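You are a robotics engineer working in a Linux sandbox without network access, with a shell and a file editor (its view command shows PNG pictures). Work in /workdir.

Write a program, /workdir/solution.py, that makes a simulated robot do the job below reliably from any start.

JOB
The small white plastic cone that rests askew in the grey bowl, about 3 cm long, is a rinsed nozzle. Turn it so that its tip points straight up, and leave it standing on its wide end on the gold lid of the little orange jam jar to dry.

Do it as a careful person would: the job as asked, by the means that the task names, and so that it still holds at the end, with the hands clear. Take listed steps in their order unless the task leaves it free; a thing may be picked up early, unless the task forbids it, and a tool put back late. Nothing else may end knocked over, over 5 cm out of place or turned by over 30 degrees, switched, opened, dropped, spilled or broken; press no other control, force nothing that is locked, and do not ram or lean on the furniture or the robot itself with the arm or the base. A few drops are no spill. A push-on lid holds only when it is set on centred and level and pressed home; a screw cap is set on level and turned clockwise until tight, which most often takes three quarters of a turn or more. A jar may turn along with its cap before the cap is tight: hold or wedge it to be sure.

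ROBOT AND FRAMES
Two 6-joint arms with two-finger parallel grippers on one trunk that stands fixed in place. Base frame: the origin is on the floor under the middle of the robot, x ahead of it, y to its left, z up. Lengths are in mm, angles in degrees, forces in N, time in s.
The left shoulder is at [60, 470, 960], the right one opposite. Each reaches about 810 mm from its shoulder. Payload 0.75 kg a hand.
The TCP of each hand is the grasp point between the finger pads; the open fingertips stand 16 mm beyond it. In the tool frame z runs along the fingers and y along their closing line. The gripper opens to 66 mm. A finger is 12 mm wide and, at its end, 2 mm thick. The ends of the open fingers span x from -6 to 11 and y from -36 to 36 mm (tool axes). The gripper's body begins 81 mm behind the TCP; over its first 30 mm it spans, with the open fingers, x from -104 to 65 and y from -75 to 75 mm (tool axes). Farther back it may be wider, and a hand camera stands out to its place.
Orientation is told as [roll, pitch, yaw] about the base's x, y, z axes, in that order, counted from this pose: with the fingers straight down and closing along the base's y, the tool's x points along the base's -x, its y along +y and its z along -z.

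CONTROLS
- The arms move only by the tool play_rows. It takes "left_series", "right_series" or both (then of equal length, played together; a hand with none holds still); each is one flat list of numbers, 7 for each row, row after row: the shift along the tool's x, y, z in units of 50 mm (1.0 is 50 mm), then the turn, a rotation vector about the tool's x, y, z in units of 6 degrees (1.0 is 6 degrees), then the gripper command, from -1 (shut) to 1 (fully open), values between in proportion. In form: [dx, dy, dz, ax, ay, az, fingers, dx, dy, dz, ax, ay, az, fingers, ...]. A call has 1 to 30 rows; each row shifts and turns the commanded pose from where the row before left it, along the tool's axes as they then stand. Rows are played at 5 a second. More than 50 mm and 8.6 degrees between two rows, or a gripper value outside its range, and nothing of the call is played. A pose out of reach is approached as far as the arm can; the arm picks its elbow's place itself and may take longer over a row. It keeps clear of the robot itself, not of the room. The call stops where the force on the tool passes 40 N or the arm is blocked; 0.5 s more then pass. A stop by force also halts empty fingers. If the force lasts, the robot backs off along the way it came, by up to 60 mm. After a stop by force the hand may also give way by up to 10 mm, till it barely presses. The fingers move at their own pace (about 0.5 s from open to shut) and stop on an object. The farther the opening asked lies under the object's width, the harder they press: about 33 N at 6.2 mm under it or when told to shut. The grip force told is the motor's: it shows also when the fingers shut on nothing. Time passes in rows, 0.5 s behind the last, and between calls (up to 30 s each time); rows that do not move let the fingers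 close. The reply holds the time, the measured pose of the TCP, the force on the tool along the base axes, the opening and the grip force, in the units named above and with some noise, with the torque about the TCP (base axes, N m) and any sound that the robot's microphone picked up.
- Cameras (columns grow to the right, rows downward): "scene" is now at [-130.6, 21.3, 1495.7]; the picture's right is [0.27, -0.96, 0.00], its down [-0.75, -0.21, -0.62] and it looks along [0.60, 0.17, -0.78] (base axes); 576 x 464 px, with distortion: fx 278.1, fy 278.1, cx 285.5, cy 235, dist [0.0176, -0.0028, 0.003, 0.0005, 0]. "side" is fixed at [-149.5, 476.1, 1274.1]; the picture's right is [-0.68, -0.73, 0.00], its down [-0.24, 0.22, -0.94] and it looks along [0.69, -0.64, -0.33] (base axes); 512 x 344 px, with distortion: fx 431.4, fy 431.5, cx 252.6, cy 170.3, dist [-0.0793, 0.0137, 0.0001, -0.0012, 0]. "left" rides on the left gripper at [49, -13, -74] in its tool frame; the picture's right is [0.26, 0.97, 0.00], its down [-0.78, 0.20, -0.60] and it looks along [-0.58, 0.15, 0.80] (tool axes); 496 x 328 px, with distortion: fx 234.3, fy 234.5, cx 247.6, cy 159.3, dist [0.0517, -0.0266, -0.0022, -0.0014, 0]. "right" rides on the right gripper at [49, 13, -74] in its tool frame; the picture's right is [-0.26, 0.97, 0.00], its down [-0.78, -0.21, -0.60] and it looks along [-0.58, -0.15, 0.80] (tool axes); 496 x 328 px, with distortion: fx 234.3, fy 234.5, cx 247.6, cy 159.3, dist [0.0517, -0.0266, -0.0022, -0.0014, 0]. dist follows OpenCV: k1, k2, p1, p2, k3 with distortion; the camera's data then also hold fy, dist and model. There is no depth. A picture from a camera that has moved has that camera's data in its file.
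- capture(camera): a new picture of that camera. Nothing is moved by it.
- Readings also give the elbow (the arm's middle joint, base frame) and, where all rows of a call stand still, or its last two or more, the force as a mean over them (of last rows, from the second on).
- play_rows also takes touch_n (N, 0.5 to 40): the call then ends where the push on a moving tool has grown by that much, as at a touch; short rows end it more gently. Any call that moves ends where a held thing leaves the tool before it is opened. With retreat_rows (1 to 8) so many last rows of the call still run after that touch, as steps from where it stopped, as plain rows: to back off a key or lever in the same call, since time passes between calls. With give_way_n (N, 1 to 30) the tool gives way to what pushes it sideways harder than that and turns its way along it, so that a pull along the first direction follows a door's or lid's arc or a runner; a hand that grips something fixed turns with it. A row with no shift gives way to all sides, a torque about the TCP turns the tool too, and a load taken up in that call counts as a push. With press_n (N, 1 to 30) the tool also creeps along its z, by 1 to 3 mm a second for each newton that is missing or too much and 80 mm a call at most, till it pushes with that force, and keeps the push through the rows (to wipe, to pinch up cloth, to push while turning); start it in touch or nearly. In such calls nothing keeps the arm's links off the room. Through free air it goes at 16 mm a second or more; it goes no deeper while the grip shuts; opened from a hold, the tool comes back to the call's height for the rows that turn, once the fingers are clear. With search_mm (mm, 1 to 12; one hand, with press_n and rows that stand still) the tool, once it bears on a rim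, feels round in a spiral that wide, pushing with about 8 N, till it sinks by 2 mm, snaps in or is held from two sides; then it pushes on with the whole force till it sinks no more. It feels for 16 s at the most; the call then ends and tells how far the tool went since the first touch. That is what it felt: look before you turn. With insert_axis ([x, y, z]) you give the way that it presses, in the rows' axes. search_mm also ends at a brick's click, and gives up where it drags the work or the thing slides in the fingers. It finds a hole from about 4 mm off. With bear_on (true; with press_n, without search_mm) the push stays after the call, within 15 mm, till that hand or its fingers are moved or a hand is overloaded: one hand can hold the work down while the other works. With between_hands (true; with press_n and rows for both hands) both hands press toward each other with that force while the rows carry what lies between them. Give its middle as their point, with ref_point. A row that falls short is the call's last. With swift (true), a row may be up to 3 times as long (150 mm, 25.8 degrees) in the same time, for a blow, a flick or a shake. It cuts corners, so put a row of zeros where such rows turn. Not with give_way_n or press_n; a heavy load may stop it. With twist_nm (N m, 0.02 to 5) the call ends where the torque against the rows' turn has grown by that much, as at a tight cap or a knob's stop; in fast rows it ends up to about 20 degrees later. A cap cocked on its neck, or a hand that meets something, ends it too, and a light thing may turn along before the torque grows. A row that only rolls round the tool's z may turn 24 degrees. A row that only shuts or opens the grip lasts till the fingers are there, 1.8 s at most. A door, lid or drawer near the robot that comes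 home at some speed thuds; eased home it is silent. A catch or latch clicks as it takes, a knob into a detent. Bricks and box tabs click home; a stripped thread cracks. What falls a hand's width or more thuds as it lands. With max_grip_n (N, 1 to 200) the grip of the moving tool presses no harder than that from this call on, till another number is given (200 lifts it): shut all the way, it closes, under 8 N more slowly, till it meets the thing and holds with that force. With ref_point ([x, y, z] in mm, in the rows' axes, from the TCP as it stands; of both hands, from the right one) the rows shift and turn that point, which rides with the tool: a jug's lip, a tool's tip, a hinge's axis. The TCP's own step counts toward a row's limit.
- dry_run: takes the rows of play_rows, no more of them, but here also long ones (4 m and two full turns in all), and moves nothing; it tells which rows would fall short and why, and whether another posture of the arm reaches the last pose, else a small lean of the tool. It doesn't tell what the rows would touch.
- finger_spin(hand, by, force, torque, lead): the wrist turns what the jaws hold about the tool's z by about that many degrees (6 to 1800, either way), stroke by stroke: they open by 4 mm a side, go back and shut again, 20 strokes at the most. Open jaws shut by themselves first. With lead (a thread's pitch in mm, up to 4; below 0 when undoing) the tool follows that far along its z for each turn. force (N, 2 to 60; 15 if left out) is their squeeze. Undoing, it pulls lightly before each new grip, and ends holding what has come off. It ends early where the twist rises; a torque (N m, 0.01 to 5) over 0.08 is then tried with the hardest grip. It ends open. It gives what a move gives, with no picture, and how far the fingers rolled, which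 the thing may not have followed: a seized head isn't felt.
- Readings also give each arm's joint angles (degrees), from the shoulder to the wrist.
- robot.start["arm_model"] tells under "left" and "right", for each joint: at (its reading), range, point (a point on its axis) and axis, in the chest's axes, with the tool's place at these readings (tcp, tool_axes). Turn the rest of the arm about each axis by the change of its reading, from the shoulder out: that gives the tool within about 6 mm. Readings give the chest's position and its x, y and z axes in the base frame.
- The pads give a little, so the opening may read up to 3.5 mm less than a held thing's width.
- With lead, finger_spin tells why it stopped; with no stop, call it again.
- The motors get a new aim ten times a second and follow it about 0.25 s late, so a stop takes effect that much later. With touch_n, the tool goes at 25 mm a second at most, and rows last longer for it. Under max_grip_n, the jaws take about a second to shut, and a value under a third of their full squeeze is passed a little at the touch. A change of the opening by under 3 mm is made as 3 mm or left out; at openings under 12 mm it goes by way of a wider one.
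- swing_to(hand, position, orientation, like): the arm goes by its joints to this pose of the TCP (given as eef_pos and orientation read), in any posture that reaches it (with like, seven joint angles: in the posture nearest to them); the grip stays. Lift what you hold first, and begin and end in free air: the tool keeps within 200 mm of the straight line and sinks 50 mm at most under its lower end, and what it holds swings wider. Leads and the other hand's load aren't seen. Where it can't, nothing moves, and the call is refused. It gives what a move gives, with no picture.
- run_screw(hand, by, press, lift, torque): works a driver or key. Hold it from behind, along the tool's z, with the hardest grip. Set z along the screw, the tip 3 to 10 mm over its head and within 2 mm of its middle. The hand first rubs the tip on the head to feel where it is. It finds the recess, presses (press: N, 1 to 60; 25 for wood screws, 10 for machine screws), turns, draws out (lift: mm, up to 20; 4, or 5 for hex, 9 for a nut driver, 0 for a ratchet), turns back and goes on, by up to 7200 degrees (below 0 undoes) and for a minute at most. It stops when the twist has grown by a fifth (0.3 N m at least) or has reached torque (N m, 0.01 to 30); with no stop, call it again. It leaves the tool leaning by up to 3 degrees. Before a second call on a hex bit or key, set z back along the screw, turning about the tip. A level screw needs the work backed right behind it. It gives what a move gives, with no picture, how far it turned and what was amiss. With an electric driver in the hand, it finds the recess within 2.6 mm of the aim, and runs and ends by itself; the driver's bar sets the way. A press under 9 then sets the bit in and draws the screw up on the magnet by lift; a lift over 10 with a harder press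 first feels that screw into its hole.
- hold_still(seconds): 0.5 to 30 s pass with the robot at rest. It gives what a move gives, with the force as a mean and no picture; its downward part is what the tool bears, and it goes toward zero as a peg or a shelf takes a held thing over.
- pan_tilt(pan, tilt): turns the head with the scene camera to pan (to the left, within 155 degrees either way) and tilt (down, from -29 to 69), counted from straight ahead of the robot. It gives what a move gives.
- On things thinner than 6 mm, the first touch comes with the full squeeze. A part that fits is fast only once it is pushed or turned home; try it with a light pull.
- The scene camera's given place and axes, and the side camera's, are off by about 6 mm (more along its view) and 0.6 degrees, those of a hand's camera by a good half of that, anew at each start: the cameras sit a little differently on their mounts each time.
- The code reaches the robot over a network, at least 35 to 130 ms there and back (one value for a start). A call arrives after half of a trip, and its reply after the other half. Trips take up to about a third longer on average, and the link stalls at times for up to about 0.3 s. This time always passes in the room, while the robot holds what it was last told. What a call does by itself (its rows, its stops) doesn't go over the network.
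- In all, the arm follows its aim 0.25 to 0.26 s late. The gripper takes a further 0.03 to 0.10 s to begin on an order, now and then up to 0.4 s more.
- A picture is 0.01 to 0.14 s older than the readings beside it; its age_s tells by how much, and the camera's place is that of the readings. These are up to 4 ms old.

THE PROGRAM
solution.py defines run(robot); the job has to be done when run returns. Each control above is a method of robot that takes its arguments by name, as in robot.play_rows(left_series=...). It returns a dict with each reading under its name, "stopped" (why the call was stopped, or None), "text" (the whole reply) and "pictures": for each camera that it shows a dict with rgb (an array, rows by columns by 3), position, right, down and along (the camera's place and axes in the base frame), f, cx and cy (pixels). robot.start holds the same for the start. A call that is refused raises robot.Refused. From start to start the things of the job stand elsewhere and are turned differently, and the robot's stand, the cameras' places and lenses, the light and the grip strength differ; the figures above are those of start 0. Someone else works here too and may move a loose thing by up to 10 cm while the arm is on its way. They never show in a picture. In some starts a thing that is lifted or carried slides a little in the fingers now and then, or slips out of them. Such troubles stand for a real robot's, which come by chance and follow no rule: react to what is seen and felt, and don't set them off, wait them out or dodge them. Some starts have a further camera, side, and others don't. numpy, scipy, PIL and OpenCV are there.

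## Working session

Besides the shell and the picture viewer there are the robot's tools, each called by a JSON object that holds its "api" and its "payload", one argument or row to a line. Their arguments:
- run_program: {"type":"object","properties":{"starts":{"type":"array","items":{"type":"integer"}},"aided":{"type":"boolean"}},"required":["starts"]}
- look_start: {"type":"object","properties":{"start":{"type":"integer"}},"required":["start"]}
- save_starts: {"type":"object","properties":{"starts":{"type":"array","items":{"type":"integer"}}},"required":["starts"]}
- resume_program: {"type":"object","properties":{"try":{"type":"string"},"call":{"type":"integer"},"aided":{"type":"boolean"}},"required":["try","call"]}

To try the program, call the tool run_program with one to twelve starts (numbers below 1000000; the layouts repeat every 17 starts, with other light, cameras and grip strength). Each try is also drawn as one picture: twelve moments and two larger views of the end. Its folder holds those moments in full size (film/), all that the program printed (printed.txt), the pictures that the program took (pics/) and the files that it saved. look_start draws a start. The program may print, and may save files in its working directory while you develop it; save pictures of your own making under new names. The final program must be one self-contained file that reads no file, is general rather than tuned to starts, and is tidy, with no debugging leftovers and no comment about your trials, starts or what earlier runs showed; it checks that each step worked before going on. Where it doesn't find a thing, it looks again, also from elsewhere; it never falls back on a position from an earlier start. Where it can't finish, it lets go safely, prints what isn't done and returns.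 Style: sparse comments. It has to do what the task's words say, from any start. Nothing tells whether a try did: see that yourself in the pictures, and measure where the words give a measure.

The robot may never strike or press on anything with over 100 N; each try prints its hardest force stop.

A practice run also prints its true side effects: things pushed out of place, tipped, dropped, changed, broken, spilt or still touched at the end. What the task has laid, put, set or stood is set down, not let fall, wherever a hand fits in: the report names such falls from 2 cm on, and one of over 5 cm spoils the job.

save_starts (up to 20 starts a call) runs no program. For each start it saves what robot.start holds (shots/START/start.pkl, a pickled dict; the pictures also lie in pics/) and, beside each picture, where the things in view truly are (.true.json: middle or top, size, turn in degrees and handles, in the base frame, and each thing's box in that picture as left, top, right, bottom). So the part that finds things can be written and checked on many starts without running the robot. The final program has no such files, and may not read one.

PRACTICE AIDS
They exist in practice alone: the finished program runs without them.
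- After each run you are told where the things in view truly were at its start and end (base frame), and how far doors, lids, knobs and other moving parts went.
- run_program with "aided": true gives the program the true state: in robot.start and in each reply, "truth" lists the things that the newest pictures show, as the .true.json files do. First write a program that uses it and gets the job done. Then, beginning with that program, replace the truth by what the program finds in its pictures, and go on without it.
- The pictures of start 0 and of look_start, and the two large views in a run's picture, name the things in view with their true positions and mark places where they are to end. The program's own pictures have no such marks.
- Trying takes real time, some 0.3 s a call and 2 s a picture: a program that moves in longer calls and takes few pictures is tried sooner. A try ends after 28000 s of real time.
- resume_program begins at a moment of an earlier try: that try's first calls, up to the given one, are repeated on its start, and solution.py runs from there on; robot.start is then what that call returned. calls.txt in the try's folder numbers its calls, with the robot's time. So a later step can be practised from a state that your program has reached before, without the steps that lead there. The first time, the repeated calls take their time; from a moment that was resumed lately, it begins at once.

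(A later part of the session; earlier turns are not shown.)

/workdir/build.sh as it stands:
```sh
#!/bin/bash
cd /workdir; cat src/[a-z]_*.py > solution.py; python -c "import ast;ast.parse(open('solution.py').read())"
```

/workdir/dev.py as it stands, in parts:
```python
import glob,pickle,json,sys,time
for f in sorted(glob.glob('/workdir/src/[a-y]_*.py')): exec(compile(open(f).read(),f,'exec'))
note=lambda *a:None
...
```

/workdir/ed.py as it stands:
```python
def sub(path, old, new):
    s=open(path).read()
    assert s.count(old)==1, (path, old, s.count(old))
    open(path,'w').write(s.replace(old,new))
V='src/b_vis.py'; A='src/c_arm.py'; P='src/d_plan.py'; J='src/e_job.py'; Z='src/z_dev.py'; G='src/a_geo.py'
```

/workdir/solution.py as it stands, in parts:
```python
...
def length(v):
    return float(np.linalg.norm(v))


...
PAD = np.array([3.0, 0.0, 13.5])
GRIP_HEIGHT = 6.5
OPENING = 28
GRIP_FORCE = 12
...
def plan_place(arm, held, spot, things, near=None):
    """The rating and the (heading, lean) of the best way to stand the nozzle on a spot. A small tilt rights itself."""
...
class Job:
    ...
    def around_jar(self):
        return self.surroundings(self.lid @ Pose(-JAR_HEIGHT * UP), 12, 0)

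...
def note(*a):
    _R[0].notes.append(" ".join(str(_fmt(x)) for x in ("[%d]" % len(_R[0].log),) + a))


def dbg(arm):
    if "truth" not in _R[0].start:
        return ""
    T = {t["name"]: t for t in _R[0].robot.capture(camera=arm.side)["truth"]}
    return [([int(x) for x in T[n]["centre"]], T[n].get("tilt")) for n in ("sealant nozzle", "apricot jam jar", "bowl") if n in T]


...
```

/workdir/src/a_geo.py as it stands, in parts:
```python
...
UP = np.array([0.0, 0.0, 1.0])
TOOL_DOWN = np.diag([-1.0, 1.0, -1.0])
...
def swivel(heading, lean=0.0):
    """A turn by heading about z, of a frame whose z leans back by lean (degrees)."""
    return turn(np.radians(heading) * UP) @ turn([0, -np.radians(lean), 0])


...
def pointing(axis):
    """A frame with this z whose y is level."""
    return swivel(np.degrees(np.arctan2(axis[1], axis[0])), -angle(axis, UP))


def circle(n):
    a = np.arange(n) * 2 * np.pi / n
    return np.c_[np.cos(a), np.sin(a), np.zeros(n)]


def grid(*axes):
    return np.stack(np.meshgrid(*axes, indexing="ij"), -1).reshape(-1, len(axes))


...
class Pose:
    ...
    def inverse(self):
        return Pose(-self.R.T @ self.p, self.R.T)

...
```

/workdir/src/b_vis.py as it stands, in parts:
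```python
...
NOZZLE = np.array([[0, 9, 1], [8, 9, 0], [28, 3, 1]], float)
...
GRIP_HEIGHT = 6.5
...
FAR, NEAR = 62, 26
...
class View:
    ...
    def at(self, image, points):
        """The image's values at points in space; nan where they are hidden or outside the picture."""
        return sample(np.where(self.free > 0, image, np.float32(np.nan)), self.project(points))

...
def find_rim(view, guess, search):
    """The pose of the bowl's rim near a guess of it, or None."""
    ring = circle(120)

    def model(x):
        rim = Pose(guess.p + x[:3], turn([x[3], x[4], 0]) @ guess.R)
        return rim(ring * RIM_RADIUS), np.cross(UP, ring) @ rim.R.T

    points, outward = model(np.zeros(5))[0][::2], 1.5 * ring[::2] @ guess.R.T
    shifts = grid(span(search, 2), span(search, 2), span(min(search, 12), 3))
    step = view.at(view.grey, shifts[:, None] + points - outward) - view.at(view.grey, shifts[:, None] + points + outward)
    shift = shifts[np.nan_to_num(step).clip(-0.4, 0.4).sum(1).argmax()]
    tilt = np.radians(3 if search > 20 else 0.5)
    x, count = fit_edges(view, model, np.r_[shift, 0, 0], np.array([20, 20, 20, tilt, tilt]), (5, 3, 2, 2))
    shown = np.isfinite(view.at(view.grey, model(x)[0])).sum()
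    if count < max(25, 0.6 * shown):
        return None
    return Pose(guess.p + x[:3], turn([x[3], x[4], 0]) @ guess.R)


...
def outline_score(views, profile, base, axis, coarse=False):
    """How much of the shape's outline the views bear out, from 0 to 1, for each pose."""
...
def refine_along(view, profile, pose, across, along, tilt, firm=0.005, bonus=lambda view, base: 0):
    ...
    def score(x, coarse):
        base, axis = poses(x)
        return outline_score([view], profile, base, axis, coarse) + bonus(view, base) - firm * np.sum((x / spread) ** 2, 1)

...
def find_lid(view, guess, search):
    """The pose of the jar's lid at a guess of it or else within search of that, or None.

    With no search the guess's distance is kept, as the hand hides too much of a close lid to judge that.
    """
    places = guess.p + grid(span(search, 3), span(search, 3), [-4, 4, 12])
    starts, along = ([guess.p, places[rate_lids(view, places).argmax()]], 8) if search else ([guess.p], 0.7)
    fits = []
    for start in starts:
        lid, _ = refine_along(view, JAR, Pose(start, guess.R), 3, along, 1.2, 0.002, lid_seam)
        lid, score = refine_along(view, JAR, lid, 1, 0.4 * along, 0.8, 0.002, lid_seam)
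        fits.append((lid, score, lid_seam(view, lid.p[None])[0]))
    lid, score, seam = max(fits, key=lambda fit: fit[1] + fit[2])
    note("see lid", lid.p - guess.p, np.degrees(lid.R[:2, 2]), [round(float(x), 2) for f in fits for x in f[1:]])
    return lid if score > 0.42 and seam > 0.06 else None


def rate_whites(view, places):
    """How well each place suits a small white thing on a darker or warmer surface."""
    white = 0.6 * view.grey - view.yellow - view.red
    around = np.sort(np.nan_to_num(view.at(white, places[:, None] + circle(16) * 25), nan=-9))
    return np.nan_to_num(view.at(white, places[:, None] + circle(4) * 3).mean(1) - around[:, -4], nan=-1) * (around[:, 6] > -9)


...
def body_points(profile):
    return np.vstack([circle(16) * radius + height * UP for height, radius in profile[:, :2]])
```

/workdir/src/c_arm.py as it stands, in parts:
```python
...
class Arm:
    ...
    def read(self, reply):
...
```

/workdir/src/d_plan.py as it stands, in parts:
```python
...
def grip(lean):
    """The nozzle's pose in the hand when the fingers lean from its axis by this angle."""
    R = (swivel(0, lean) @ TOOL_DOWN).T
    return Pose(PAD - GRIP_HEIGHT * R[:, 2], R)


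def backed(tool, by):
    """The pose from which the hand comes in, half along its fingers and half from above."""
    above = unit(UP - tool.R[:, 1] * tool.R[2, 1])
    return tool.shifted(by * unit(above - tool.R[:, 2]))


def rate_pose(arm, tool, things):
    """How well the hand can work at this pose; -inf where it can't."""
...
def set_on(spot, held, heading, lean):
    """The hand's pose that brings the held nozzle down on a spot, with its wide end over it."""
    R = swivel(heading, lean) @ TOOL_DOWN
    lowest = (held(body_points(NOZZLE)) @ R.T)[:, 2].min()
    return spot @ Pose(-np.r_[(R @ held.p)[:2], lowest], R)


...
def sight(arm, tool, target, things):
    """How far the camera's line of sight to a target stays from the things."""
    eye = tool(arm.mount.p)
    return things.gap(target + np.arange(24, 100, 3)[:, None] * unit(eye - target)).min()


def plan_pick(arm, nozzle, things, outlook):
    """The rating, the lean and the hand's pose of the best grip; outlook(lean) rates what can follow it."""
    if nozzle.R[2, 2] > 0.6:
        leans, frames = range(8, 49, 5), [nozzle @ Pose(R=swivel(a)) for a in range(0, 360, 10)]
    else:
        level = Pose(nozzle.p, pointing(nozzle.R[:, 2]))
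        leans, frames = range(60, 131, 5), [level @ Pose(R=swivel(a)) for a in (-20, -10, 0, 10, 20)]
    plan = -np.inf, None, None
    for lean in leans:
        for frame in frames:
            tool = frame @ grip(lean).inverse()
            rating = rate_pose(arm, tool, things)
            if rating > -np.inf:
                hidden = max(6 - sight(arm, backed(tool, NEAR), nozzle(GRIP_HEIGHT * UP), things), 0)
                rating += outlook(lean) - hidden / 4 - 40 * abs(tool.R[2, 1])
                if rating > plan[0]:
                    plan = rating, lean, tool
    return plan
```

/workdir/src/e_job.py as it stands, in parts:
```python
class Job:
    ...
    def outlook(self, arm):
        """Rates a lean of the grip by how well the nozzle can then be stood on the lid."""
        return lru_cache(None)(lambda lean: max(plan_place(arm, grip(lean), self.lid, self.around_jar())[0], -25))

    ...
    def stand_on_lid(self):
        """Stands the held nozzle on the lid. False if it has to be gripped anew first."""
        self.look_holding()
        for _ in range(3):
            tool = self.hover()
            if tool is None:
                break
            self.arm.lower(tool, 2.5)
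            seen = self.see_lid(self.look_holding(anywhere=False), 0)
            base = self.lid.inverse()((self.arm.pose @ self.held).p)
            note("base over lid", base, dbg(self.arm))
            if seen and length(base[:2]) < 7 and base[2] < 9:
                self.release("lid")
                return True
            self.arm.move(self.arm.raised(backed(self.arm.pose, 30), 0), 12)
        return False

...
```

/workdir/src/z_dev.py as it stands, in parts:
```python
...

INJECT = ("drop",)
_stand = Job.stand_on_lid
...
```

```bash
cd /workdir && cat > e3.py <<'EOF'
from ed import *
s=open(P).read()
a=s.index('def plan_pick(')
s=s[:a]+'''def plan_pick(arm, nozzle, things, outlook):
    """The rating, the lean and the hand's pose of the best grip; outlook(lean) rates what can follow it."""
    standing = nozzle.R[2, 2] > 0.6
    leans, rolls = (range(8, 49, 5), range(0, 360, 10)) if standing else (range(60, 161, 5), range(-30, 31, 10))
    middle, plan = nozzle(GRIP_HEIGHT * UP), (-np.inf, None, None)
    # Where nothing else fits, the fingers come down askew and turn a lying nozzle as they shut.
    for askew in (0,) if standing else (0, 25, -25):
        R = swivel(askew) @ pointing(nozzle.R[:, 2])
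        for lean, roll in grid(leans, rolls):
            tool = Pose(middle - GRIP_HEIGHT * R[:, 2], R @ swivel(roll)) @ grip(lean).inverse()
            rating = rate_pose(arm, tool, things)
            if rating > -np.inf:
                hidden = max(6 - sight(arm, backed(tool, NEAR), middle, things), 0)
                rating += outlook(lean) - hidden / 4 - 40 * abs(tool.R[2, 1]) - abs(askew) / 2
                if rating > plan[0]:
                    plan = rating, lean, tool
        if plan[2]:
            break
    return plan
'''
open(P,'w').write(s)
sub(P,'''    """The hand's pose that brings the held nozzle down on a spot, with its wide end over it."""
    R = swivel(heading, lean) @ TOOL_DOWN
    lowest = (held(body_points(NOZZLE)) @ R.T)[:, 2].min()
    return spot @ Pose(-np.r_[(R @ held.p)[:2], lowest], R)''','''    """The hand's pose that brings the held nozzle down on a spot. A tilted one rocks back a little when let go."""
    R = swivel(heading, lean) @ TOOL_DOWN
    lowest = (held(body_points(NOZZLE)) @ R.T)[:, 2].min()
    return spot @ Pose(-np.r_[(R @ held(-7 * UP))[:2], lowest], R)''')
sub(V,'return lid if score > 0.42 and seam > 0.06 else None','return lid if score + min(seam, 0.15) > 0.5 and seam > 0.06 else None')
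sub(J,'base = self.lid.inverse()((self.arm.pose @ self.held).p)','off = self.lid.R.T @ (self.arm.pose @ self.held).p - self.lid.R.T @ (set_on(self.lid, self.held, *stance) @ self.held).p') if 0 else None
sub(Z,'INJECT = ("drop",)','INJECT = ()')
EOF
python e3.py && ./build.sh && python t9.py 2 | head -17; sed -n '/def hover/,/def is_done/p' src/e_job.py
```

```text
0 left -1.2 13 [-87.6   0.    6.7] 91 gap 1.7 sight 20 | -3.9 (-36, 33, 18) 0.4s
1 left 10.6 13 [-72.5   0.    2.7] 145 gap 1.7 sight 21 | 8.8 (-12, 13, 41) 0.5s
2 left 10.9 13 [-79.7   0.    4.1] 140 gap 1.7 sight 21 | 8.8 (-12, 13, 71) 0.5s
3 right 11.7 13 [-70.9   0.    3.2] 34 gap 1.7 sight 21 | 8.9 (12, 13, 94) 0.5s
4 right 9.8 13 [-69.6   0.    2.8] 20 gap 1.8 sight 21 | 8.6 (12, 13, 217) 0.4s
5 right 6.9 13 [-52.6  -3.3   7.1] 10 gap 1.7 sight 21 | 8.8 (12, 13, 138) 0.4s
6 left 4.3 13 [-25.9  -2.5   2.9] 44 gap 1.7 sight 21 | 3.7 (-24, 18, 22) 0.6s
7 left 1.3 13 [-52.1  -3.1   5.7] 39 gap 1.7 sight 21 | 1.0 (-36, 23, 26) 0.5s
8 left 8.7 13 [-74.7   0.    5. ] 90 gap 1.8 sight 21 | 6.6 (-12, 13, 21) 0.4s
9 left 11.3 13 [-84.1   0.    5.8] 131 gap 1.8 sight 21 | 8.8 (-12, 13, 48) 0.5s
10 left 10.5 13 [-74.8   0.    0.9] 186 gap 1.8 sight 21 | 8.6 (-12, 13, 60) 0.6s
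11 left 10.9 13 [-72.3   0.    3.8] 176 gap 1.7 sight 21 | 8.9 (-12, 13, 98) 0.5s
12 right 9.5 13 [-80.2   0.    2.9] 16 gap 1.7 sight 21 | 8.8 (12, 13, 193) 0.4s
13 right 5.0 18 [66.4 -2.4  4.9] 18 gap -0.0 sight 18 | 8.7 (12, 18, 182) 0.3s
14 right 12.4 13 [-75.    0.    2.2] 103 gap 1.8 sight 22 | 8.7 (12, 13, 246) 0.6s
15 left 10.6 13 [-78.2   0.    2.2] 171 gap 1.8 sight 21 | 8.7 (-12, 13, 97) 0.6s
16 left 7.9 13 [-72.1   0.    3.5] 101 gap 1.7 sight 21 | 6.1 (-12, 13, 17) 0.5s
    def hover(self):
        """Brings the nozzle to the lid in stages, as long as each look bears out the one before.

        Gives the pose that sets it down, or None where this grip does not allow one.
        """
        arm, stage, turned = self.arm, 0, None
        for _ in range(16):
            if stage < 2:
                rating, stance = plan_place(arm, self.held, self.lid, self.around_jar(), turned)
                note("stance", rating, stance)
                if stance is None:
                    return None
            tool = set_on(self.lid, self.held, *stance)
            if stage == 3:
                return tool
            turned, upright = tool.R, self.lid.R @ swivel(stance[0], min(stance[1], 35)) @ TOOL_DOWN
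            if stage < 2:
                arm.travel(arm.raised(arm.aiming(upright, self.lid.p, (185, 150)[stage], 0.3), 0), CARRY_HEIGHT, 20)
            else:
                arm.travel(backed(tool, 16), CARRY_HEIGHT, 12)
            lid, held = self.lid, self.held
            view = self.look_holding()
            if not (stage == 2 and self.see_lid(view, 0) or self.see_lid(view, 120)):
                self.find_lid_again(upright)
            moved = length(self.lid.p - lid.p)
            if moved > 30:
                stage = 0
            elif angle(self.held.R[:, 2], held.R[:, 2]) > 6:
                stage = 1
            elif moved < (30, 6, 8)[stage]:
                stage += 1
        raise Trouble("the jar does not stand still")

    def release(self, support):
        for _ in range(3):
            self.arm.fingers(OPENING)
            if self.arm.width > OPENING - 4:
                break
        note("open", self.arm.width, dbg(self.arm))
        pose = self.arm.pose
        self.held, self.left_on, self.last_at = None, support, pose.p
        self.arm.move(self.arm.raised(backed(pose, 15), 0), 8)
        self.arm.move(self.arm.raised(backed(pose, FAR), 0), 15)

    def stand_on_lid(self):
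        """Stands the held nozzle on the lid. False if it has to be gripped anew first."""
        self.look_holding()
        for _ in range(3):
            tool = self.hover()
            if tool is None:
                break
            self.arm.lower(tool, 2.5)
            seen = self.see_lid(self.look_holding(anywhere=False), 0)
            base = self.lid.inverse()((self.arm.pose @ self.held).p)
            note("base over lid", base, dbg(self.arm))
            if seen and length(base[:2]) < 7 and base[2] < 9:
                self.release("lid")
                return True
            self.arm.move(self.arm.raised(backed(self.arm.pose, 30), 0), 12)
        return False

    def is_done(self, nozzle):
```

```bash
cd /workdir && cat > e4.py <<'EOF'
from ed import *
sub(P,'(R @ held(-7 * UP))[:2]','(R @ held(-ROCK * UP))[:2]')
sub(V,'GRIP_HEIGHT = 6.5\n','GRIP_HEIGHT, ROCK = 6.5, 7.0\n')
sub(J,'''            base = self.lid.inverse()((self.arm.pose @ self.held).p)
            note("base over lid", base, dbg(self.arm))
            if seen and length(base[:2]) < 7 and base[2] < 9:''','''            nozzle = self.lid.inverse() @ self.arm.pose @ self.held
            note("base over lid", nozzle.p, dbg(self.arm))
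            if seen and length(nozzle(-ROCK * UP)[:2]) < 7 and nozzle.p[2] < 9:''')
sub(J,'''                rating, stance = plan_place(arm, self.held, self.lid, self.around_jar(), turned)
                note("stance", rating, stance)''','''                _, stance = plan_place(arm, self.held, self.lid, self.around_jar(), turned)
                note("stance", _, stance)''')
EOF
python e4.py && cat > final.py <<'EOF'
import glob,re,ast
s=''.join(open(f).read() for f in sorted(glob.glob('/workdir/src/[a-y]_*.py')))
s=re.sub(r'(?m)^ *note\(.*\n','',s)
ast.parse(s); assert 'note(' not in s and 'dbg(' not in s
open('/workdir/solution.py','w').write(s)
for i,l in enumerate(s.split('\n'),1):
    if len(l)>120: print(i,len(l),l.strip()[:70])
t=ast.parse(s)
used=[n.id for n in ast.walk(t) if isinstance(n,ast.Name) and isinstance(n.ctx,ast.Load)]+[n.attr for n in ast.walk(t) if isinstance(n,ast.Attribute) and isinstance(n.ctx,ast.Load)]
for n in ast.walk(t):
    if isinstance(n,(ast.FunctionDef,ast.ClassDef)) and n.name not in used and not n.name.startswith('__') and n.name!='run': print('unused def',n.name)
    if isinstance(n,ast.Name) and isinstance(n.ctx,ast.Store) and n.id not in used and n.id!='_': print('unused',n.id)
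    if isinstance(n,ast.Attribute) and isinstance(n.ctx,ast.Store) and n.attr not in used: print('unused attr',n.attr)
    if isinstance(n,ast.FunctionDef):
        loads={m.id for m in ast.walk(n) if isinstance(m,ast.Name) and isinstance(m.ctx,ast.Load)}
        st={m.id for m in ast.walk(n) if isinstance(m,ast.Name) and isinstance(m.ctx,ast.Store)}|{a.arg for a in n.args.args}
        if st-loads-{'_','self'}: print('unused in',n.name,st-loads-{'_','self'})
print(len(s.split('\n')),'lines')
EOF
python final.py
```

```text
252 122 step = view.at(view.grey, shifts[:, None] + points - outward) - view.a
433 123 return outline_score([view], profile, base, axis, coarse) + bonus(view
467 127 return np.nan_to_num(view.at(white, places[:, None] + circle(4) * 3).m
1226 lines
```

```bash
cd /workdir && cat > e5.py <<'EOF'
from ed import *
sub(V,'''    step = view.at(view.grey, shifts[:, None] + points - outward) - view.at(view.grey, shifts[:, None] + points + outward)
    shift = shifts[np.nan_to_num(step)''','''    inner, outer = (view.at(view.grey, shifts[:, None] + points + side * outward) for side in (-1, 1))
    shift = shifts[np.nan_to_num(inner - outer)''')
sub(V,'''        return outline_score([view], profile, base, axis, coarse) + bonus(view, base) - firm * np.sum((x / spread) ** 2, 1)''',
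'''        fit = outline_score([view], profile, base, axis, coarse) + bonus(view, base)
        return fit - firm * np.sum((x / spread) ** 2, 1)''')
sub(V,'''    return np.nan_to_num(view.at(white, places[:, None] + circle(4) * 3).mean(1) - around[:, -4], nan=-1) * (around[:, 6] > -9)''',
'''    lead = view.at(white, places[:, None] + circle(4) * 3).mean(1) - around[:, -4]
    return np.nan_to_num(lead, nan=-1) * (around[:, 6] > -9)''')
EOF
python e5.py && ./build.sh && cp -r src src_v4
```

```text
(no output)
```

{"api": "run_program", "payload": {
  "starts": [102,103,104,105,106,107,108,109,110,111,112,113],
  "aided": false
}}

```text
start 102: the program ran to its end; ended at 125 s after 63 calls; force stops 0; side effects: none; picture: runs/012_start102/film.png
truly, at the start (base frame, mm): sealant nozzle middle [466.0, 174.0, 873.0], turned 179.0 degrees; apricot jam jar middle [447.0, -78.0, 872.0], turned -70.0 degrees; bowl middle [460.0, 199.0, 880.0], turned 180.0 degrees; hob power key middle [466.0, -358.0, 856.0], slid to -0.0 (shut 0.0, open 2.0); back ring key middle [466.0, -413.0, 856.0], slid to -0.0 (shut 0.0, open 2.0)
truly, at the end (base frame, mm): sealant nozzle middle [444.0, -77.0, 907.0], turned 173.0 degrees; apricot jam jar middle [447.0, -78.0, 872.0], turned -69.0 degrees; front ring key middle [466.0, -468.0, 856.0], slid to -0.0 (shut 0.0, open 2.0); back ring key middle [466.0, -413.0, 856.0], slid to -0.0 (shut 0.0, open 2.0); hob minus key middle [466.0, -523.0, 856.0], slid to -0.0 (shut 0.0, open 2.0); hob power key middle [466.0, -358.0, 856.0], slid to -0.0 (shut 0.0, open 2.0); hob plus key middle [466.0, -578.0, 856.0], slid to -0.0 (shut 0.0, open 2.0); bowl middle [460.0, 199.0, 880.0], turned 180.0 degrees
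truly, parts that move: hob power key slides from 0 (shut) to 2 (open) mm: -0 at the start, -0 to -0 on the way, -0 at the end; back ring key slides from 0 (shut) to 2 (open) mm: -0 at the start, -0 to -0 on the way, -0 at the end; front ring key slides from 0 (shut) to 2 (open) mm: -0 at the start, -0 to -0 on the way, -0 at the end; hob minus key slides from 0 (shut) to 2 (open) mm: -0 at the start, -0 to -0 on the way, -0 at the end; hob plus key slides from 0 (shut) to 2 (open) mm: -0 at the start, -0 to -0 on the way, -0 at the end; tap spout turns from -28 (shut) to 28 (open) degrees: 0 at the start, 0 to 0 on the way, 0 at the end; cutlery drawer slides from 0 (shut) to 350 (open) mm: 0 at the start, 0 to 0 on the way, 0 at the end
Setback: the nozzle has moved.
The nozzle stands on the lid.

start 103: the program ran to its end; ended at 99 s after 50 calls; force stops 0; side effects: none; picture: runs/012_start103/film.png
truly, at the start (base frame, mm): sealant nozzle middle [416.0, 219.0, 873.0], turned 179.0 degrees; apricot jam jar middle [462.0, 74.0, 872.0], turned 49.0 degrees; bowl middle [410.0, 244.0, 880.0], turned 180.0 degrees; hob power key middle [416.0, -308.0, 856.0], slid to -0.0 (shut 0.0, open 2.0); back ring key middle [416.0, -363.0, 856.0], slid to -0.0 (shut 0.0, open 2.0)
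truly, at the end (base frame, mm): sealant nozzle middle [463.0, 73.0, 907.0], turned 60.0 degrees; apricot jam jar middle [462.0, 74.0, 872.0], turned 49.0 degrees; hob minus key middle [416.0, -473.0, 856.0], slid to -0.0 (shut 0.0, open 2.0); front ring key middle [416.0, -418.0, 856.0], slid to -0.0 (shut 0.0, open 2.0); hob plus key middle [416.0, -528.0, 856.0], slid to -0.0 (shut 0.0, open 2.0); back ring key middle [416.0, -363.0, 856.0], slid to -0.0 (shut 0.0, open 2.0); hob power key middle [416.0, -308.0, 856.0], slid to -0.0 (shut 0.0, open 2.0); bowl middle [410.0, 244.0, 880.0], turned 180.0 degrees; cutlery drawer middle [488.0, -377.0, 712.0], slid to 0.0 (shut 0.0, open 350.0)
truly, parts that move: hob power key slides from 0 (shut) to 2 (open) mm: -0 at the start, -0 to -0 on the way, -0 at the end; back ring key slides from 0 (shut) to 2 (open) mm: -0 at the start, -0 to -0 on the way, -0 at the end; hob minus key slides from 0 (shut) to 2 (open) mm: -0 at the start, -0 to -0 on the way, -0 at the end; front ring key slides from 0 (shut) to 2 (open) mm: -0 at the start, -0 to -0 on the way, -0 at the end; hob plus key slides from 0 (shut) to 2 (open) mm: -0 at the start, -0 to -0 on the way, -0 at the end; cutlery drawer slides from 0 (shut) to 350 (open) mm: 0 at the start, 0 to 0 on the way, 0 at the end; tap spout turns from -28 (shut) to 28 (open) degrees: 0 at the start, 0 to 0 on the way, 0 at the end
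The nozzle stands on the lid.

start 104: the program ran to its end; ended at 101 s after 49 calls; force stops 0; side effects: none; picture: runs/012_start104/film.png
truly, at the start (base frame, mm): sealant nozzle middle [416.0, 202.0, 873.0], turned 179.0 degrees; apricot jam jar middle [394.0, 55.0, 872.0], turned 174.0 degrees; bowl middle [410.0, 227.0, 880.0], turned 180.0 degrees; hob power key middle [416.0, -308.0, 856.0], slid to -0.0 (shut 0.0, open 2.0); back ring key middle [416.0, -363.0, 856.0], slid to -0.0 (shut 0.0, open 2.0); front ring key middle [416.0, -418.0, 856.0], slid to -0.0 (shut 0.0, open 2.0)
truly, at the end (base frame, mm): sealant nozzle middle [394.0, 53.0, 907.0], turned 54.0 degrees; apricot jam jar middle [394.0, 55.0, 872.0], turned 174.0 degrees; hob minus key middle [416.0, -473.0, 856.0], slid to -0.0 (shut 0.0, open 2.0); front ring key middle [416.0, -418.0, 856.0], slid to -0.0 (shut 0.0, open 2.0); hob plus key middle [416.0, -528.0, 856.0], slid to -0.0 (shut 0.0, open 2.0); back ring key middle [416.0, -363.0, 856.0], slid to -0.0 (shut 0.0, open 2.0); hob power key middle [416.0, -308.0, 856.0], slid to -0.0 (shut 0.0, open 2.0); bowl middle [410.0, 226.0, 880.0], turned -179.0 degrees; cutlery drawer middle [488.0, -377.0, 712.0], slid to 0.0 (shut 0.0, open 350.0)
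truly, parts that move: hob power key slides from 0 (shut) to 2 (open) mm: -0 at the start, -0 to -0 on the way, -0 at the end; back ring key slides from 0 (shut) to 2 (open) mm: -0 at the start, -0 to -0 on the way, -0 at the end; front ring key slides from 0 (shut) to 2 (open) mm: -0 at the start, -0 to -0 on the way, -0 at the end; hob minus key slides from 0 (shut) to 2 (open) mm: -0 at the start, -0 to -0 on the way, -0 at the end; hob plus key slides from 0 (shut) to 2 (open) mm: -0 at the start, -0 to -0 on the way, -0 at the end; cutlery drawer slides from 0 (shut) to 350 (open) mm: 0 at the start, 0 to 0 on the way, 0 at the end; tap spout turns from -28 (shut) to 28 (open) degrees: 0 at the start, 0 to 0 on the way, 0 at the end
The nozzle stands on the lid.

start 105: the program ran to its end; ended at 92 s after 50 calls; force stops 0; side effects: none; picture: runs/012_start105/film.png
truly, at the start (base frame, mm): sealant nozzle middle [466.0, -114.0, 873.0], turned 179.0 degrees; apricot jam jar middle [501.0, -196.0, 872.0], turned 157.0 degrees; hob power key middle [466.0, -308.0, 856.0], slid to -0.0 (shut 0.0, open 2.0); bowl middle [460.0, -89.0, 880.0], turned -180.0 degrees; back ring key middle [466.0, -363.0, 856.0], slid to -0.0 (shut 0.0, open 2.0); front ring key middle [466.0, -418.0, 856.0], slid to -0.0 (shut 0.0, open 2.0); hob minus key middle [466.0, -473.0, 856.0], slid to -0.0 (shut 0.0, open 2.0)
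truly, at the end (base frame, mm): sealant nozzle middle [500.0, -196.0, 907.0], turned 79.0 degrees; apricot jam jar middle [501.0, -196.0, 872.0], turned 157.0 degrees; hob minus key middle [466.0, -473.0, 856.0], slid to -0.0 (shut 0.0, open 2.0); front ring key middle [466.0, -418.0, 856.0], slid to -0.0 (shut 0.0, open 2.0); hob plus key middle [466.0, -528.0, 856.0], slid to -0.0 (shut 0.0, open 2.0); back ring key middle [466.0, -363.0, 856.0], slid to -0.0 (shut 0.0, open 2.0)
truly, parts that move: hob power key slides from 0 (shut) to 2 (open) mm: -0 at the start, -0 to -0 on the way, -0 at the end; back ring key slides from 0 (shut) to 2 (open) mm: -0 at the start, -0 to -0 on the way, -0 at the end; front ring key slides from 0 (shut) to 2 (open) mm: -0 at the start, -0 to -0 on the way, -0 at the end; hob minus key slides from 0 (shut) to 2 (open) mm: -0 at the start, -0 to -0 on the way, -0 at the end; cutlery drawer slides from 0 (shut) to 350 (open) mm: 0 at the start, 0 to 0 on the way, 0 at the end; right sink cupboard door turns from 0 (shut) to 100 (open) degrees: 0 at the start, 0 to 0 on the way, 0 at the end; hob plus key slides from 0 (shut) to 2 (open) mm: -0 at the start, -0 to -0 on the way, -0 at the end
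The nozzle stands on the lid.

start 106: the program ran to its end; ended at 133 s after 70 calls; force stops 0; side effects: none; picture: runs/012_start106/film.png
truly, at the start (base frame, mm): sealant nozzle middle [366.0, -12.0, 873.0], turned 179.0 degrees; apricot jam jar middle [261.0, -155.0, 872.0], turned -11.0 degrees; bowl middle [360.0, 13.0, 880.0], turned 180.0 degrees; front ring key middle [366.0, -368.0, 856.0], slid to -0.0 (shut 0.0, open 2.0); back ring key middle [366.0, -313.0, 856.0], slid to -0.0 (shut 0.0, open 2.0); hob minus key middle [366.0, -423.0, 856.0], slid to -0.0 (shut 0.0, open 2.0); hob power key middle [366.0, -258.0, 856.0], slid to -0.0 (shut 0.0, open 2.0); hob plus key middle [366.0, -478.0, 856.0], slid to -0.0 (shut 0.0, open 2.0); cutlery drawer middle [438.0, -327.0, 712.0], slid to 0.0 (shut 0.0, open 350.0); dish rack middle [703.0, 38.0, 988.0], turned -90.0 degrees
truly, at the end (base frame, mm): sealant nozzle middle [263.0, -157.0, 907.0], turned -175.0 degrees; apricot jam jar middle [262.0, -155.0, 872.0], turned -10.0 degrees; hob minus key middle [366.0, -423.0, 856.0], slid to -0.0 (shut 0.0, open 2.0); hob plus key middle [366.0, -478.0, 856.0], slid to -0.0 (shut 0.0, open 2.0); front ring key middle [366.0, -368.0, 856.0], slid to -0.0 (shut 0.0, open 2.0); back ring key middle [366.0, -313.0, 856.0], slid to -0.0 (shut 0.0, open 2.0); hob power key middle [366.0, -258.0, 856.0], slid to -0.0 (shut 0.0, open 2.0); cutlery drawer middle [438.0, -327.0, 712.0], slid to 0.0 (shut 0.0, open 350.0); tap spout middle [715.0, 523.0, 902.0], turned to 0.0 degrees (shut -28.0, open 28.0)
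truly, parts that move: front ring key slides from 0 (shut) to 2 (open) mm: -0 at the start, -0 to -0 on the way, -0 at the end; back ring key slides from 0 (shut) to 2 (open) mm: -0 at the start, -0 to -0 on the way, -0 at the end; hob minus key slides from 0 (shut) to 2 (open) mm: -0 at the start, -0 to -0 on the way, -0 at the end; hob power key slides from 0 (shut) to 2 (open) mm: -0 at the start, -0 to -0 on the way, -0 at the end; hob plus key slides from 0 (shut) to 2 (open) mm: -0 at the start, -0 to -0 on the way, -0 at the end; cutlery drawer slides from 0 (shut) to 350 (open) mm: 0 at the start, 0 to 0 on the way, 0 at the end; tap spout turns from -28 (shut) to 28 (open) degrees: 0 at the start, 0 to 0 on the way, 0 at the end; right sink cupboard door turns from 0 (shut) to 100 (open) degrees: 0 at the start, 0 to 0 on the way, 0 at the end
Setback: the nozzle has moved.
The nozzle stands on the lid.

start 107: the program ran to its end; ended at 95 s after 52 calls; force stops 0; side effects: none; picture: runs/012_start107/film.png
truly, at the start (base frame, mm): sealant nozzle middle [466.0, -84.0, 873.0], turned 179.0 degrees; apricot jam jar middle [355.0, -118.0, 872.0], turned -83.0 degrees; bowl middle [460.0, -59.0, 880.0], turned -180.0 degrees; hob power key middle [466.0, -258.0, 856.0], slid to -0.0 (shut 0.0, open 2.0); back ring key middle [466.0, -313.0, 856.0], slid to -0.0 (shut 0.0, open 2.0); front ring key middle [466.0, -368.0, 856.0], slid to -0.0 (shut 0.0, open 2.0); hob minus key middle [466.0, -423.0, 856.0], slid to -0.0 (shut 0.0, open 2.0); hob plus key middle [466.0, -478.0, 856.0], slid to -0.0 (shut 0.0, open 2.0)
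truly, at the end (base frame, mm): sealant nozzle middle [355.0, -119.0, 907.0], turned 73.0 degrees; apricot jam jar middle [355.0, -118.0, 872.0], turned -83.0 degrees; hob minus key middle [466.0, -423.0, 856.0], slid to -0.0 (shut 0.0, open 2.0); hob plus key middle [466.0, -478.0, 856.0], slid to -0.0 (shut 0.0, open 2.0); front ring key middle [466.0, -368.0, 856.0], slid to -0.0 (shut 0.0, open 2.0); back ring key middle [466.0, -313.0, 856.0], slid to -0.0 (shut 0.0, open 2.0); hob power key middle [466.0, -258.0, 856.0], slid to -0.0 (shut 0.0, open 2.0)
truly, parts that move: hob power key slides from 0 (shut) to 2 (open) mm: -0 at the start, -0 to -0 on the way, -0 at the end; back ring key slides from 0 (shut) to 2 (open) mm: -0 at the start, -0 to -0 on the way, -0 at the end; front ring key slides from 0 (shut) to 2 (open) mm: -0 at the start, -0 to -0 on the way, -0 at the end; hob minus key slides from 0 (shut) to 2 (open) mm: -0 at the start, -0 to -0 on the way, -0 at the end; hob plus key slides from 0 (shut) to 2 (open) mm: -0 at the start, -0 to -0 on the way, -0 at the end; cutlery drawer slides from 0 (shut) to 350 (open) mm: 0 at the start, 0 to 0 on the way, 0 at the end
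The nozzle stands on the lid.

start 108: the program ran to its end; ended at 105 s after 50 calls; force stops 0; side effects: none; picture: runs/012_start108/film.png
truly, at the start (base frame, mm): sealant nozzle middle [426.0, 65.0, 873.0], turned 179.0 degrees; apricot jam jar middle [392.0, -34.0, 872.0], turned -14.0 degrees; bowl middle [420.0, 90.0, 880.0], turned 180.0 degrees; hob power key middle [466.0, -308.0, 856.0], slid to -0.0 (shut 0.0, open 2.0); back ring key middle [466.0, -363.0, 856.0], slid to -0.0 (shut 0.0, open 2.0); front ring key middle [466.0, -418.0, 856.0], slid to -0.0 (shut 0.0, open 2.0); hob minus key middle [466.0, -473.0, 856.0], slid to -0.0 (shut 0.0, open 2.0)
truly, at the end (base frame, mm): sealant nozzle middle [390.0, -33.0, 907.0], turned 56.0 degrees; apricot jam jar middle [393.0, -35.0, 872.0], turned -13.0 degrees; hob minus key middle [466.0, -473.0, 856.0], slid to -0.0 (shut 0.0, open 2.0); front ring key middle [466.0, -418.0, 856.0], slid to -0.0 (shut 0.0, open 2.0); hob plus key middle [466.0, -528.0, 856.0], slid to -0.0 (shut 0.0, open 2.0); back ring key middle [466.0, -363.0, 856.0], slid to -0.0 (shut 0.0, open 2.0); hob power key middle [466.0, -308.0, 856.0], slid to -0.0 (shut 0.0, open 2.0); bowl middle [420.0, 90.0, 880.0], turned 180.0 degrees
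truly, parts that move: hob power key slides from 0 (shut) to 2 (open) mm: -0 at the start, -0 to -0 on the way, -0 at the end; back ring key slides from 0 (shut) to 2 (open) mm: -0 at the start, -0 to -0 on the way, -0 at the end; front ring key slides from 0 (shut) to 2 (open) mm: -0 at the start, -0 to -0 on the way, -0 at the end; hob minus key slides from 0 (shut) to 2 (open) mm: -0 at the start, -0 to -0 on the way, -0 at the end; hob plus key slides from 0 (shut) to 2 (open) mm: -0 at the start, -0 to -0 on the way, -0 at the end; right sink cupboard door turns from 0 (shut) to 100 (open) degrees: 0 at the start, 0 to 0 on the way, 0 at the end; cutlery drawer slides from 0 (shut) to 350 (open) mm: 0 at the start, 0 to 0 on the way, 0 at the end
The nozzle stands on the lid.

start 109: the program ran to its end; ended at 83 s after 46 calls; force stops 0; side effects: none; picture: runs/012_start109/film.png
truly, at the start (base frame, mm): sealant nozzle middle [416.0, 38.0, 873.0], turned 179.0 degrees; apricot jam jar middle [349.0, -80.0, 872.0], turned 45.0 degrees; bowl middle [410.0, 63.0, 880.0], turned 180.0 degrees; hob power key middle [416.0, -258.0, 856.0], slid to -0.0 (shut 0.0, open 2.0); back ring key middle [416.0, -313.0, 856.0], slid to -0.0 (shut 0.0, open 2.0); front ring key middle [416.0, -368.0, 856.0], slid to -0.0 (shut 0.0, open 2.0); hob minus key middle [416.0, -423.0, 856.0], slid to -0.0 (shut 0.0, open 2.0); hob plus key middle [416.0, -478.0, 856.0], slid to -0.0 (shut 0.0, open 2.0); cutlery drawer middle [488.0, -327.0, 712.0], slid to 0.0 (shut 0.0, open 350.0)
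truly, at the end (base frame, mm): sealant nozzle middle [348.0, -79.0, 907.0], turned 170.0 degrees; apricot jam jar middle [349.0, -80.0, 872.0], turned 45.0 degrees; hob plus key middle [416.0, -478.0, 856.0], slid to -0.0 (shut 0.0, open 2.0); hob minus key middle [416.0, -423.0, 856.0], slid to -0.0 (shut 0.0, open 2.0); front ring key middle [416.0, -368.0, 856.0], slid to -0.0 (shut 0.0, open 2.0); back ring key middle [416.0, -313.0, 856.0], slid to -0.0 (shut 0.0, open 2.0); hob power key middle [416.0, -258.0, 856.0], slid to -0.0 (shut 0.0, open 2.0)
truly, parts that move: hob power key slides from 0 (shut) to 2 (open) mm: -0 at the start, -0 to -0 on the way, -0 at the end; back ring key slides from 0 (shut) to 2 (open) mm: -0 at the start, -0 to -0 on the way, -0 at the end; front ring key slides from 0 (shut) to 2 (open) mm: -0 at the start, -0 to -0 on the way, -0 at the end; hob minus key slides from 0 (shut) to 2 (open) mm: -0 at the start, -0 to -0 on the way, -0 at the end; hob plus key slides from 0 (shut) to 2 (open) mm: -0 at the start, -0 to -0 on the way, -0 at the end; cutlery drawer slides from 0 (shut) to 350 (open) mm: 0 at the start, 0 to 0 on the way, 0 at the end; right sink cupboard door turns from 0 (shut) to 100 (open) degrees: 0 at the start, 0 to 0 on the way, 0 at the end
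The nozzle stands on the lid.

start 110: the program ran to its end; ended at 101 s after 50 calls; force stops 0; side effects: none; picture: runs/012_start110/film.png
truly, at the start (base frame, mm): sealant nozzle middle [466.0, 165.0, 873.0], turned 179.0 degrees; apricot jam jar middle [483.0, 51.0, 872.0], turned 147.0 degrees; bowl middle [460.0, 190.0, 880.0], turned -180.0 degrees; hob power key middle [466.0, -358.0, 856.0], slid to -0.0 (shut 0.0, open 2.0)
truly, at the end (base frame, mm): sealant nozzle middle [479.0, 53.0, 907.0], turned 62.0 degrees; apricot jam jar middle [483.0, 51.0, 872.0], turned 147.0 degrees; front ring key middle [466.0, -468.0, 856.0], slid to -0.0 (shut 0.0, open 2.0); back ring key middle [466.0, -413.0, 856.0], slid to -0.0 (shut 0.0, open 2.0); hob minus key middle [466.0, -523.0, 856.0], slid to -0.0 (shut 0.0, open 2.0); hob power key middle [466.0, -358.0, 856.0], slid to -0.0 (shut 0.0, open 2.0); hob plus key middle [466.0, -578.0, 856.0], slid to -0.0 (shut 0.0, open 2.0); bowl middle [460.0, 190.0, 880.0], turned -180.0 degrees
truly, parts that move: hob power key slides from 0 (shut) to 2 (open) mm: -0 at the start, -0 to -0 on the way, -0 at the end; front ring key slides from 0 (shut) to 2 (open) mm: -0 at the start, -0 to -0 on the way, -0 at the end; hob plus key slides from 0 (shut) to 2 (open) mm: -0 at the start, -0 to -0 on the way, -0 at the end; tap spout turns from -28 (shut) to 28 (open) degrees: 0 at the start, 0 to 0 on the way, 0 at the end; back ring key slides from 0 (shut) to 2 (open) mm: -0 at the start, -0 to -0 on the way, -0 at the end; hob minus key slides from 0 (shut) to 2 (open) mm: -0 at the start, -0 to -0 on the way, -0 at the end
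The nozzle stands on the lid.

start 111: the program ran to its end; ended at 96 s after 48 calls; force stops 0; side effects: none; picture: runs/012_start111/film.png
truly, at the start (base frame, mm): sealant nozzle middle [416.0, 183.0, 873.0], turned 179.0 degrees; apricot jam jar middle [456.0, 77.0, 872.0], turned 106.0 degrees; bowl middle [410.0, 208.0, 880.0], turned 180.0 degrees; hob power key middle [416.0, -308.0, 856.0], slid to -0.0 (shut 0.0, open 2.0); tap spout middle [765.0, 473.0, 902.0], turned to 0.0 degrees (shut -28.0, open 28.0); back ring key middle [416.0, -363.0, 856.0], slid to -0.0 (shut 0.0, open 2.0); kitchen tap middle [806.0, 513.0, 943.0], turned to -0.0 degrees (shut 0.0, open 28.0)
truly, at the end (base frame, mm): sealant nozzle middle [457.0, 75.0, 907.0], turned 70.0 degrees; apricot jam jar middle [456.0, 77.0, 872.0], turned 106.0 degrees; hob minus key middle [416.0, -473.0, 856.0], slid to -0.0 (shut 0.0, open 2.0); front ring key middle [416.0, -418.0, 856.0], slid to -0.0 (shut 0.0, open 2.0); hob plus key middle [416.0, -528.0, 856.0], slid to -0.0 (shut 0.0, open 2.0); back ring key middle [416.0, -363.0, 856.0], slid to -0.0 (shut 0.0, open 2.0); hob power key middle [416.0, -308.0, 856.0], slid to -0.0 (shut 0.0, open 2.0); bowl middle [410.0, 208.0, 880.0], turned -180.0 degrees; cutlery drawer middle [488.0, -377.0, 712.0], slid to 0.0 (shut 0.0, open 350.0)
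truly, parts that move: hob power key slides from 0 (shut) to 2 (open) mm: -0 at the start, -0 to -0 on the way, -0 at the end; tap spout turns from -28 (shut) to 28 (open) degrees: 0 at the start, 0 to 0 on the way, 0 at the end; back ring key slides from 0 (shut) to 2 (open) mm: -0 at the start, -0 to -0 on the way, -0 at the end; kitchen tap turns from 0 (shut) to 28 (open) degrees: -0 at the start, -0 to -0 on the way, -0 at the end; front ring key slides from 0 (shut) to 2 (open) mm: -0 at the start, -0 to -0 on the way, -0 at the end; cutlery drawer slides from 0 (shut) to 350 (open) mm: 0 at the start, 0 to 0 on the way, 0 at the end; hob minus key slides from 0 (shut) to 2 (open) mm: -0 at the start, -0 to -0 on the way, -0 at the end; hob plus key slides from 0 (shut) to 2 (open) mm: -0 at the start, -0 to -0 on the way, -0 at the end
The nozzle stands on the lid.

start 112: the program ran to its end; ended at 132 s after 66 calls; force stops 0; side effects: none; picture: runs/012_start112/film.png
truly, at the start (base frame, mm): sealant nozzle middle [366.0, 231.0, 873.0], turned 179.0 degrees; apricot jam jar middle [262.0, -20.0, 872.0], turned -173.0 degrees; bowl middle [360.0, 256.0, 880.0], turned 180.0 degrees; hob power key middle [366.0, -308.0, 856.0], slid to -0.0 (shut 0.0, open 2.0); back ring key middle [366.0, -363.0, 856.0], slid to -0.0 (shut 0.0, open 2.0); dish rack middle [703.0, -12.0, 988.0], turned -90.0 degrees; front ring key middle [366.0, -418.0, 856.0], slid to -0.0 (shut 0.0, open 2.0)
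truly, at the end (base frame, mm): sealant nozzle middle [259.0, -20.0, 907.0], turned 176.0 degrees; apricot jam jar middle [262.0, -20.0, 872.0], turned -173.0 degrees; hob minus key middle [366.0, -473.0, 856.0], slid to -0.0 (shut 0.0, open 2.0); front ring key middle [366.0, -418.0, 856.0], slid to -0.0 (shut 0.0, open 2.0); hob plus key middle [366.0, -528.0, 856.0], slid to -0.0 (shut 0.0, open 2.0); back ring key middle [366.0, -363.0, 856.0], slid to -0.0 (shut 0.0, open 2.0); hob power key middle [366.0, -308.0, 856.0], slid to -0.0 (shut 0.0, open 2.0); bowl middle [360.0, 256.0, 880.0], turned 180.0 degrees; cutlery drawer middle [438.0, -377.0, 712.0], slid to 0.0 (shut 0.0, open 350.0); tap spout middle [715.0, 473.0, 902.0], turned to 0.0 degrees (shut -28.0, open 28.0)
truly, parts that move: hob power key slides from 0 (shut) to 2 (open) mm: -0 at the start, -0 to -0 on the way, -0 at the end; back ring key slides from 0 (shut) to 2 (open) mm: -0 at the start, -0 to -0 on the way, -0 at the end; front ring key slides from 0 (shut) to 2 (open) mm: -0 at the start, -0 to -0 on the way, -0 at the end; tap spout turns from -28 (shut) to 28 (open) degrees: 0 at the start, 0 to 0 on the way, 0 at the end; hob minus key slides from 0 (shut) to 2 (open) mm: -0 at the start, -0 to -0 on the way, -0 at the end; cutlery drawer slides from 0 (shut) to 350 (open) mm: 0 at the start, 0 to 0 on the way, 0 at the end; hob plus key slides from 0 (shut) to 2 (open) mm: -0 at the start, -0 to -0 on the way, -0 at the end
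Setback: the nozzle has moved.
The nozzle stands on the lid.

start 113: the program ran to its end; ended at 92 s after 48 calls; force stops 0; side effects: none; picture: runs/012_start113/film.png
truly, at the start (base frame, mm): sealant nozzle middle [416.0, 265.0, 873.0], turned 179.0 degrees; apricot jam jar middle [453.0, 137.0, 872.0], turned 146.0 degrees; hob plus key middle [416.0, -478.0, 856.0], slid to -0.0 (shut 0.0, open 2.0); hob minus key middle [416.0, -423.0, 856.0], slid to -0.0 (shut 0.0, open 2.0); front ring key middle [416.0, -368.0, 856.0], slid to -0.0 (shut 0.0, open 2.0); back ring key middle [416.0, -313.0, 856.0], slid to -0.0 (shut 0.0, open 2.0); bowl middle [410.0, 290.0, 880.0], turned -180.0 degrees; hob power key middle [416.0, -258.0, 856.0], slid to -0.0 (shut 0.0, open 2.0); cutlery drawer middle [488.0, -327.0, 712.0], slid to 0.0 (shut 0.0, open 350.0); microwave door middle [546.0, -845.0, 983.0], turned to 0.0 degrees (shut 0.0, open 100.0)
truly, at the end (base frame, mm): sealant nozzle middle [452.0, 139.0, 907.0], turned 49.0 degrees; apricot jam jar middle [453.0, 137.0, 872.0], turned 146.0 degrees; hob minus key middle [416.0, -423.0, 856.0], slid to -0.0 (shut 0.0, open 2.0); hob plus key middle [416.0, -478.0, 856.0], slid to -0.0 (shut 0.0, open 2.0); front ring key middle [416.0, -368.0, 856.0], slid to -0.0 (shut 0.0, open 2.0); bowl middle [410.0, 290.0, 880.0], turned -180.0 degrees; back ring key middle [416.0, -313.0, 856.0], slid to -0.0 (shut 0.0, open 2.0); hob power key middle [416.0, -258.0, 856.0], slid to -0.0 (shut 0.0, open 2.0)
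truly, parts that move: hob plus key slides from 0 (shut) to 2 (open) mm: -0 at the start, -0 to -0 on the way, -0 at the end; hob minus key slides from 0 (shut) to 2 (open) mm: -0 at the start, -0 to -0 on the way, -0 at the end; front ring key slides from 0 (shut) to 2 (open) mm: -0 at the start, -0 to -0 on the way, -0 at the end; back ring key slides from 0 (shut) to 2 (open) mm: -0 at the start, -0 to -0 on the way, -0 at the end; hob power key slides from 0 (shut) to 2 (open) mm: -0 at the start, -0 to -0 on the way, -0 at the end; cutlery drawer slides from 0 (shut) to 350 (open) mm: 0 at the start, 0 to 0 on the way, 0 at the end; microwave door turns from 0 (shut) to 100 (open) degrees: 0 at the start, 0 to 0 on the way, 0 at the end; tap spout turns from -28 (shut) to 28 (open) degrees: 0 at the start, 0 to 0 on the way, 0 at the end
The nozzle stands on the lid.
```

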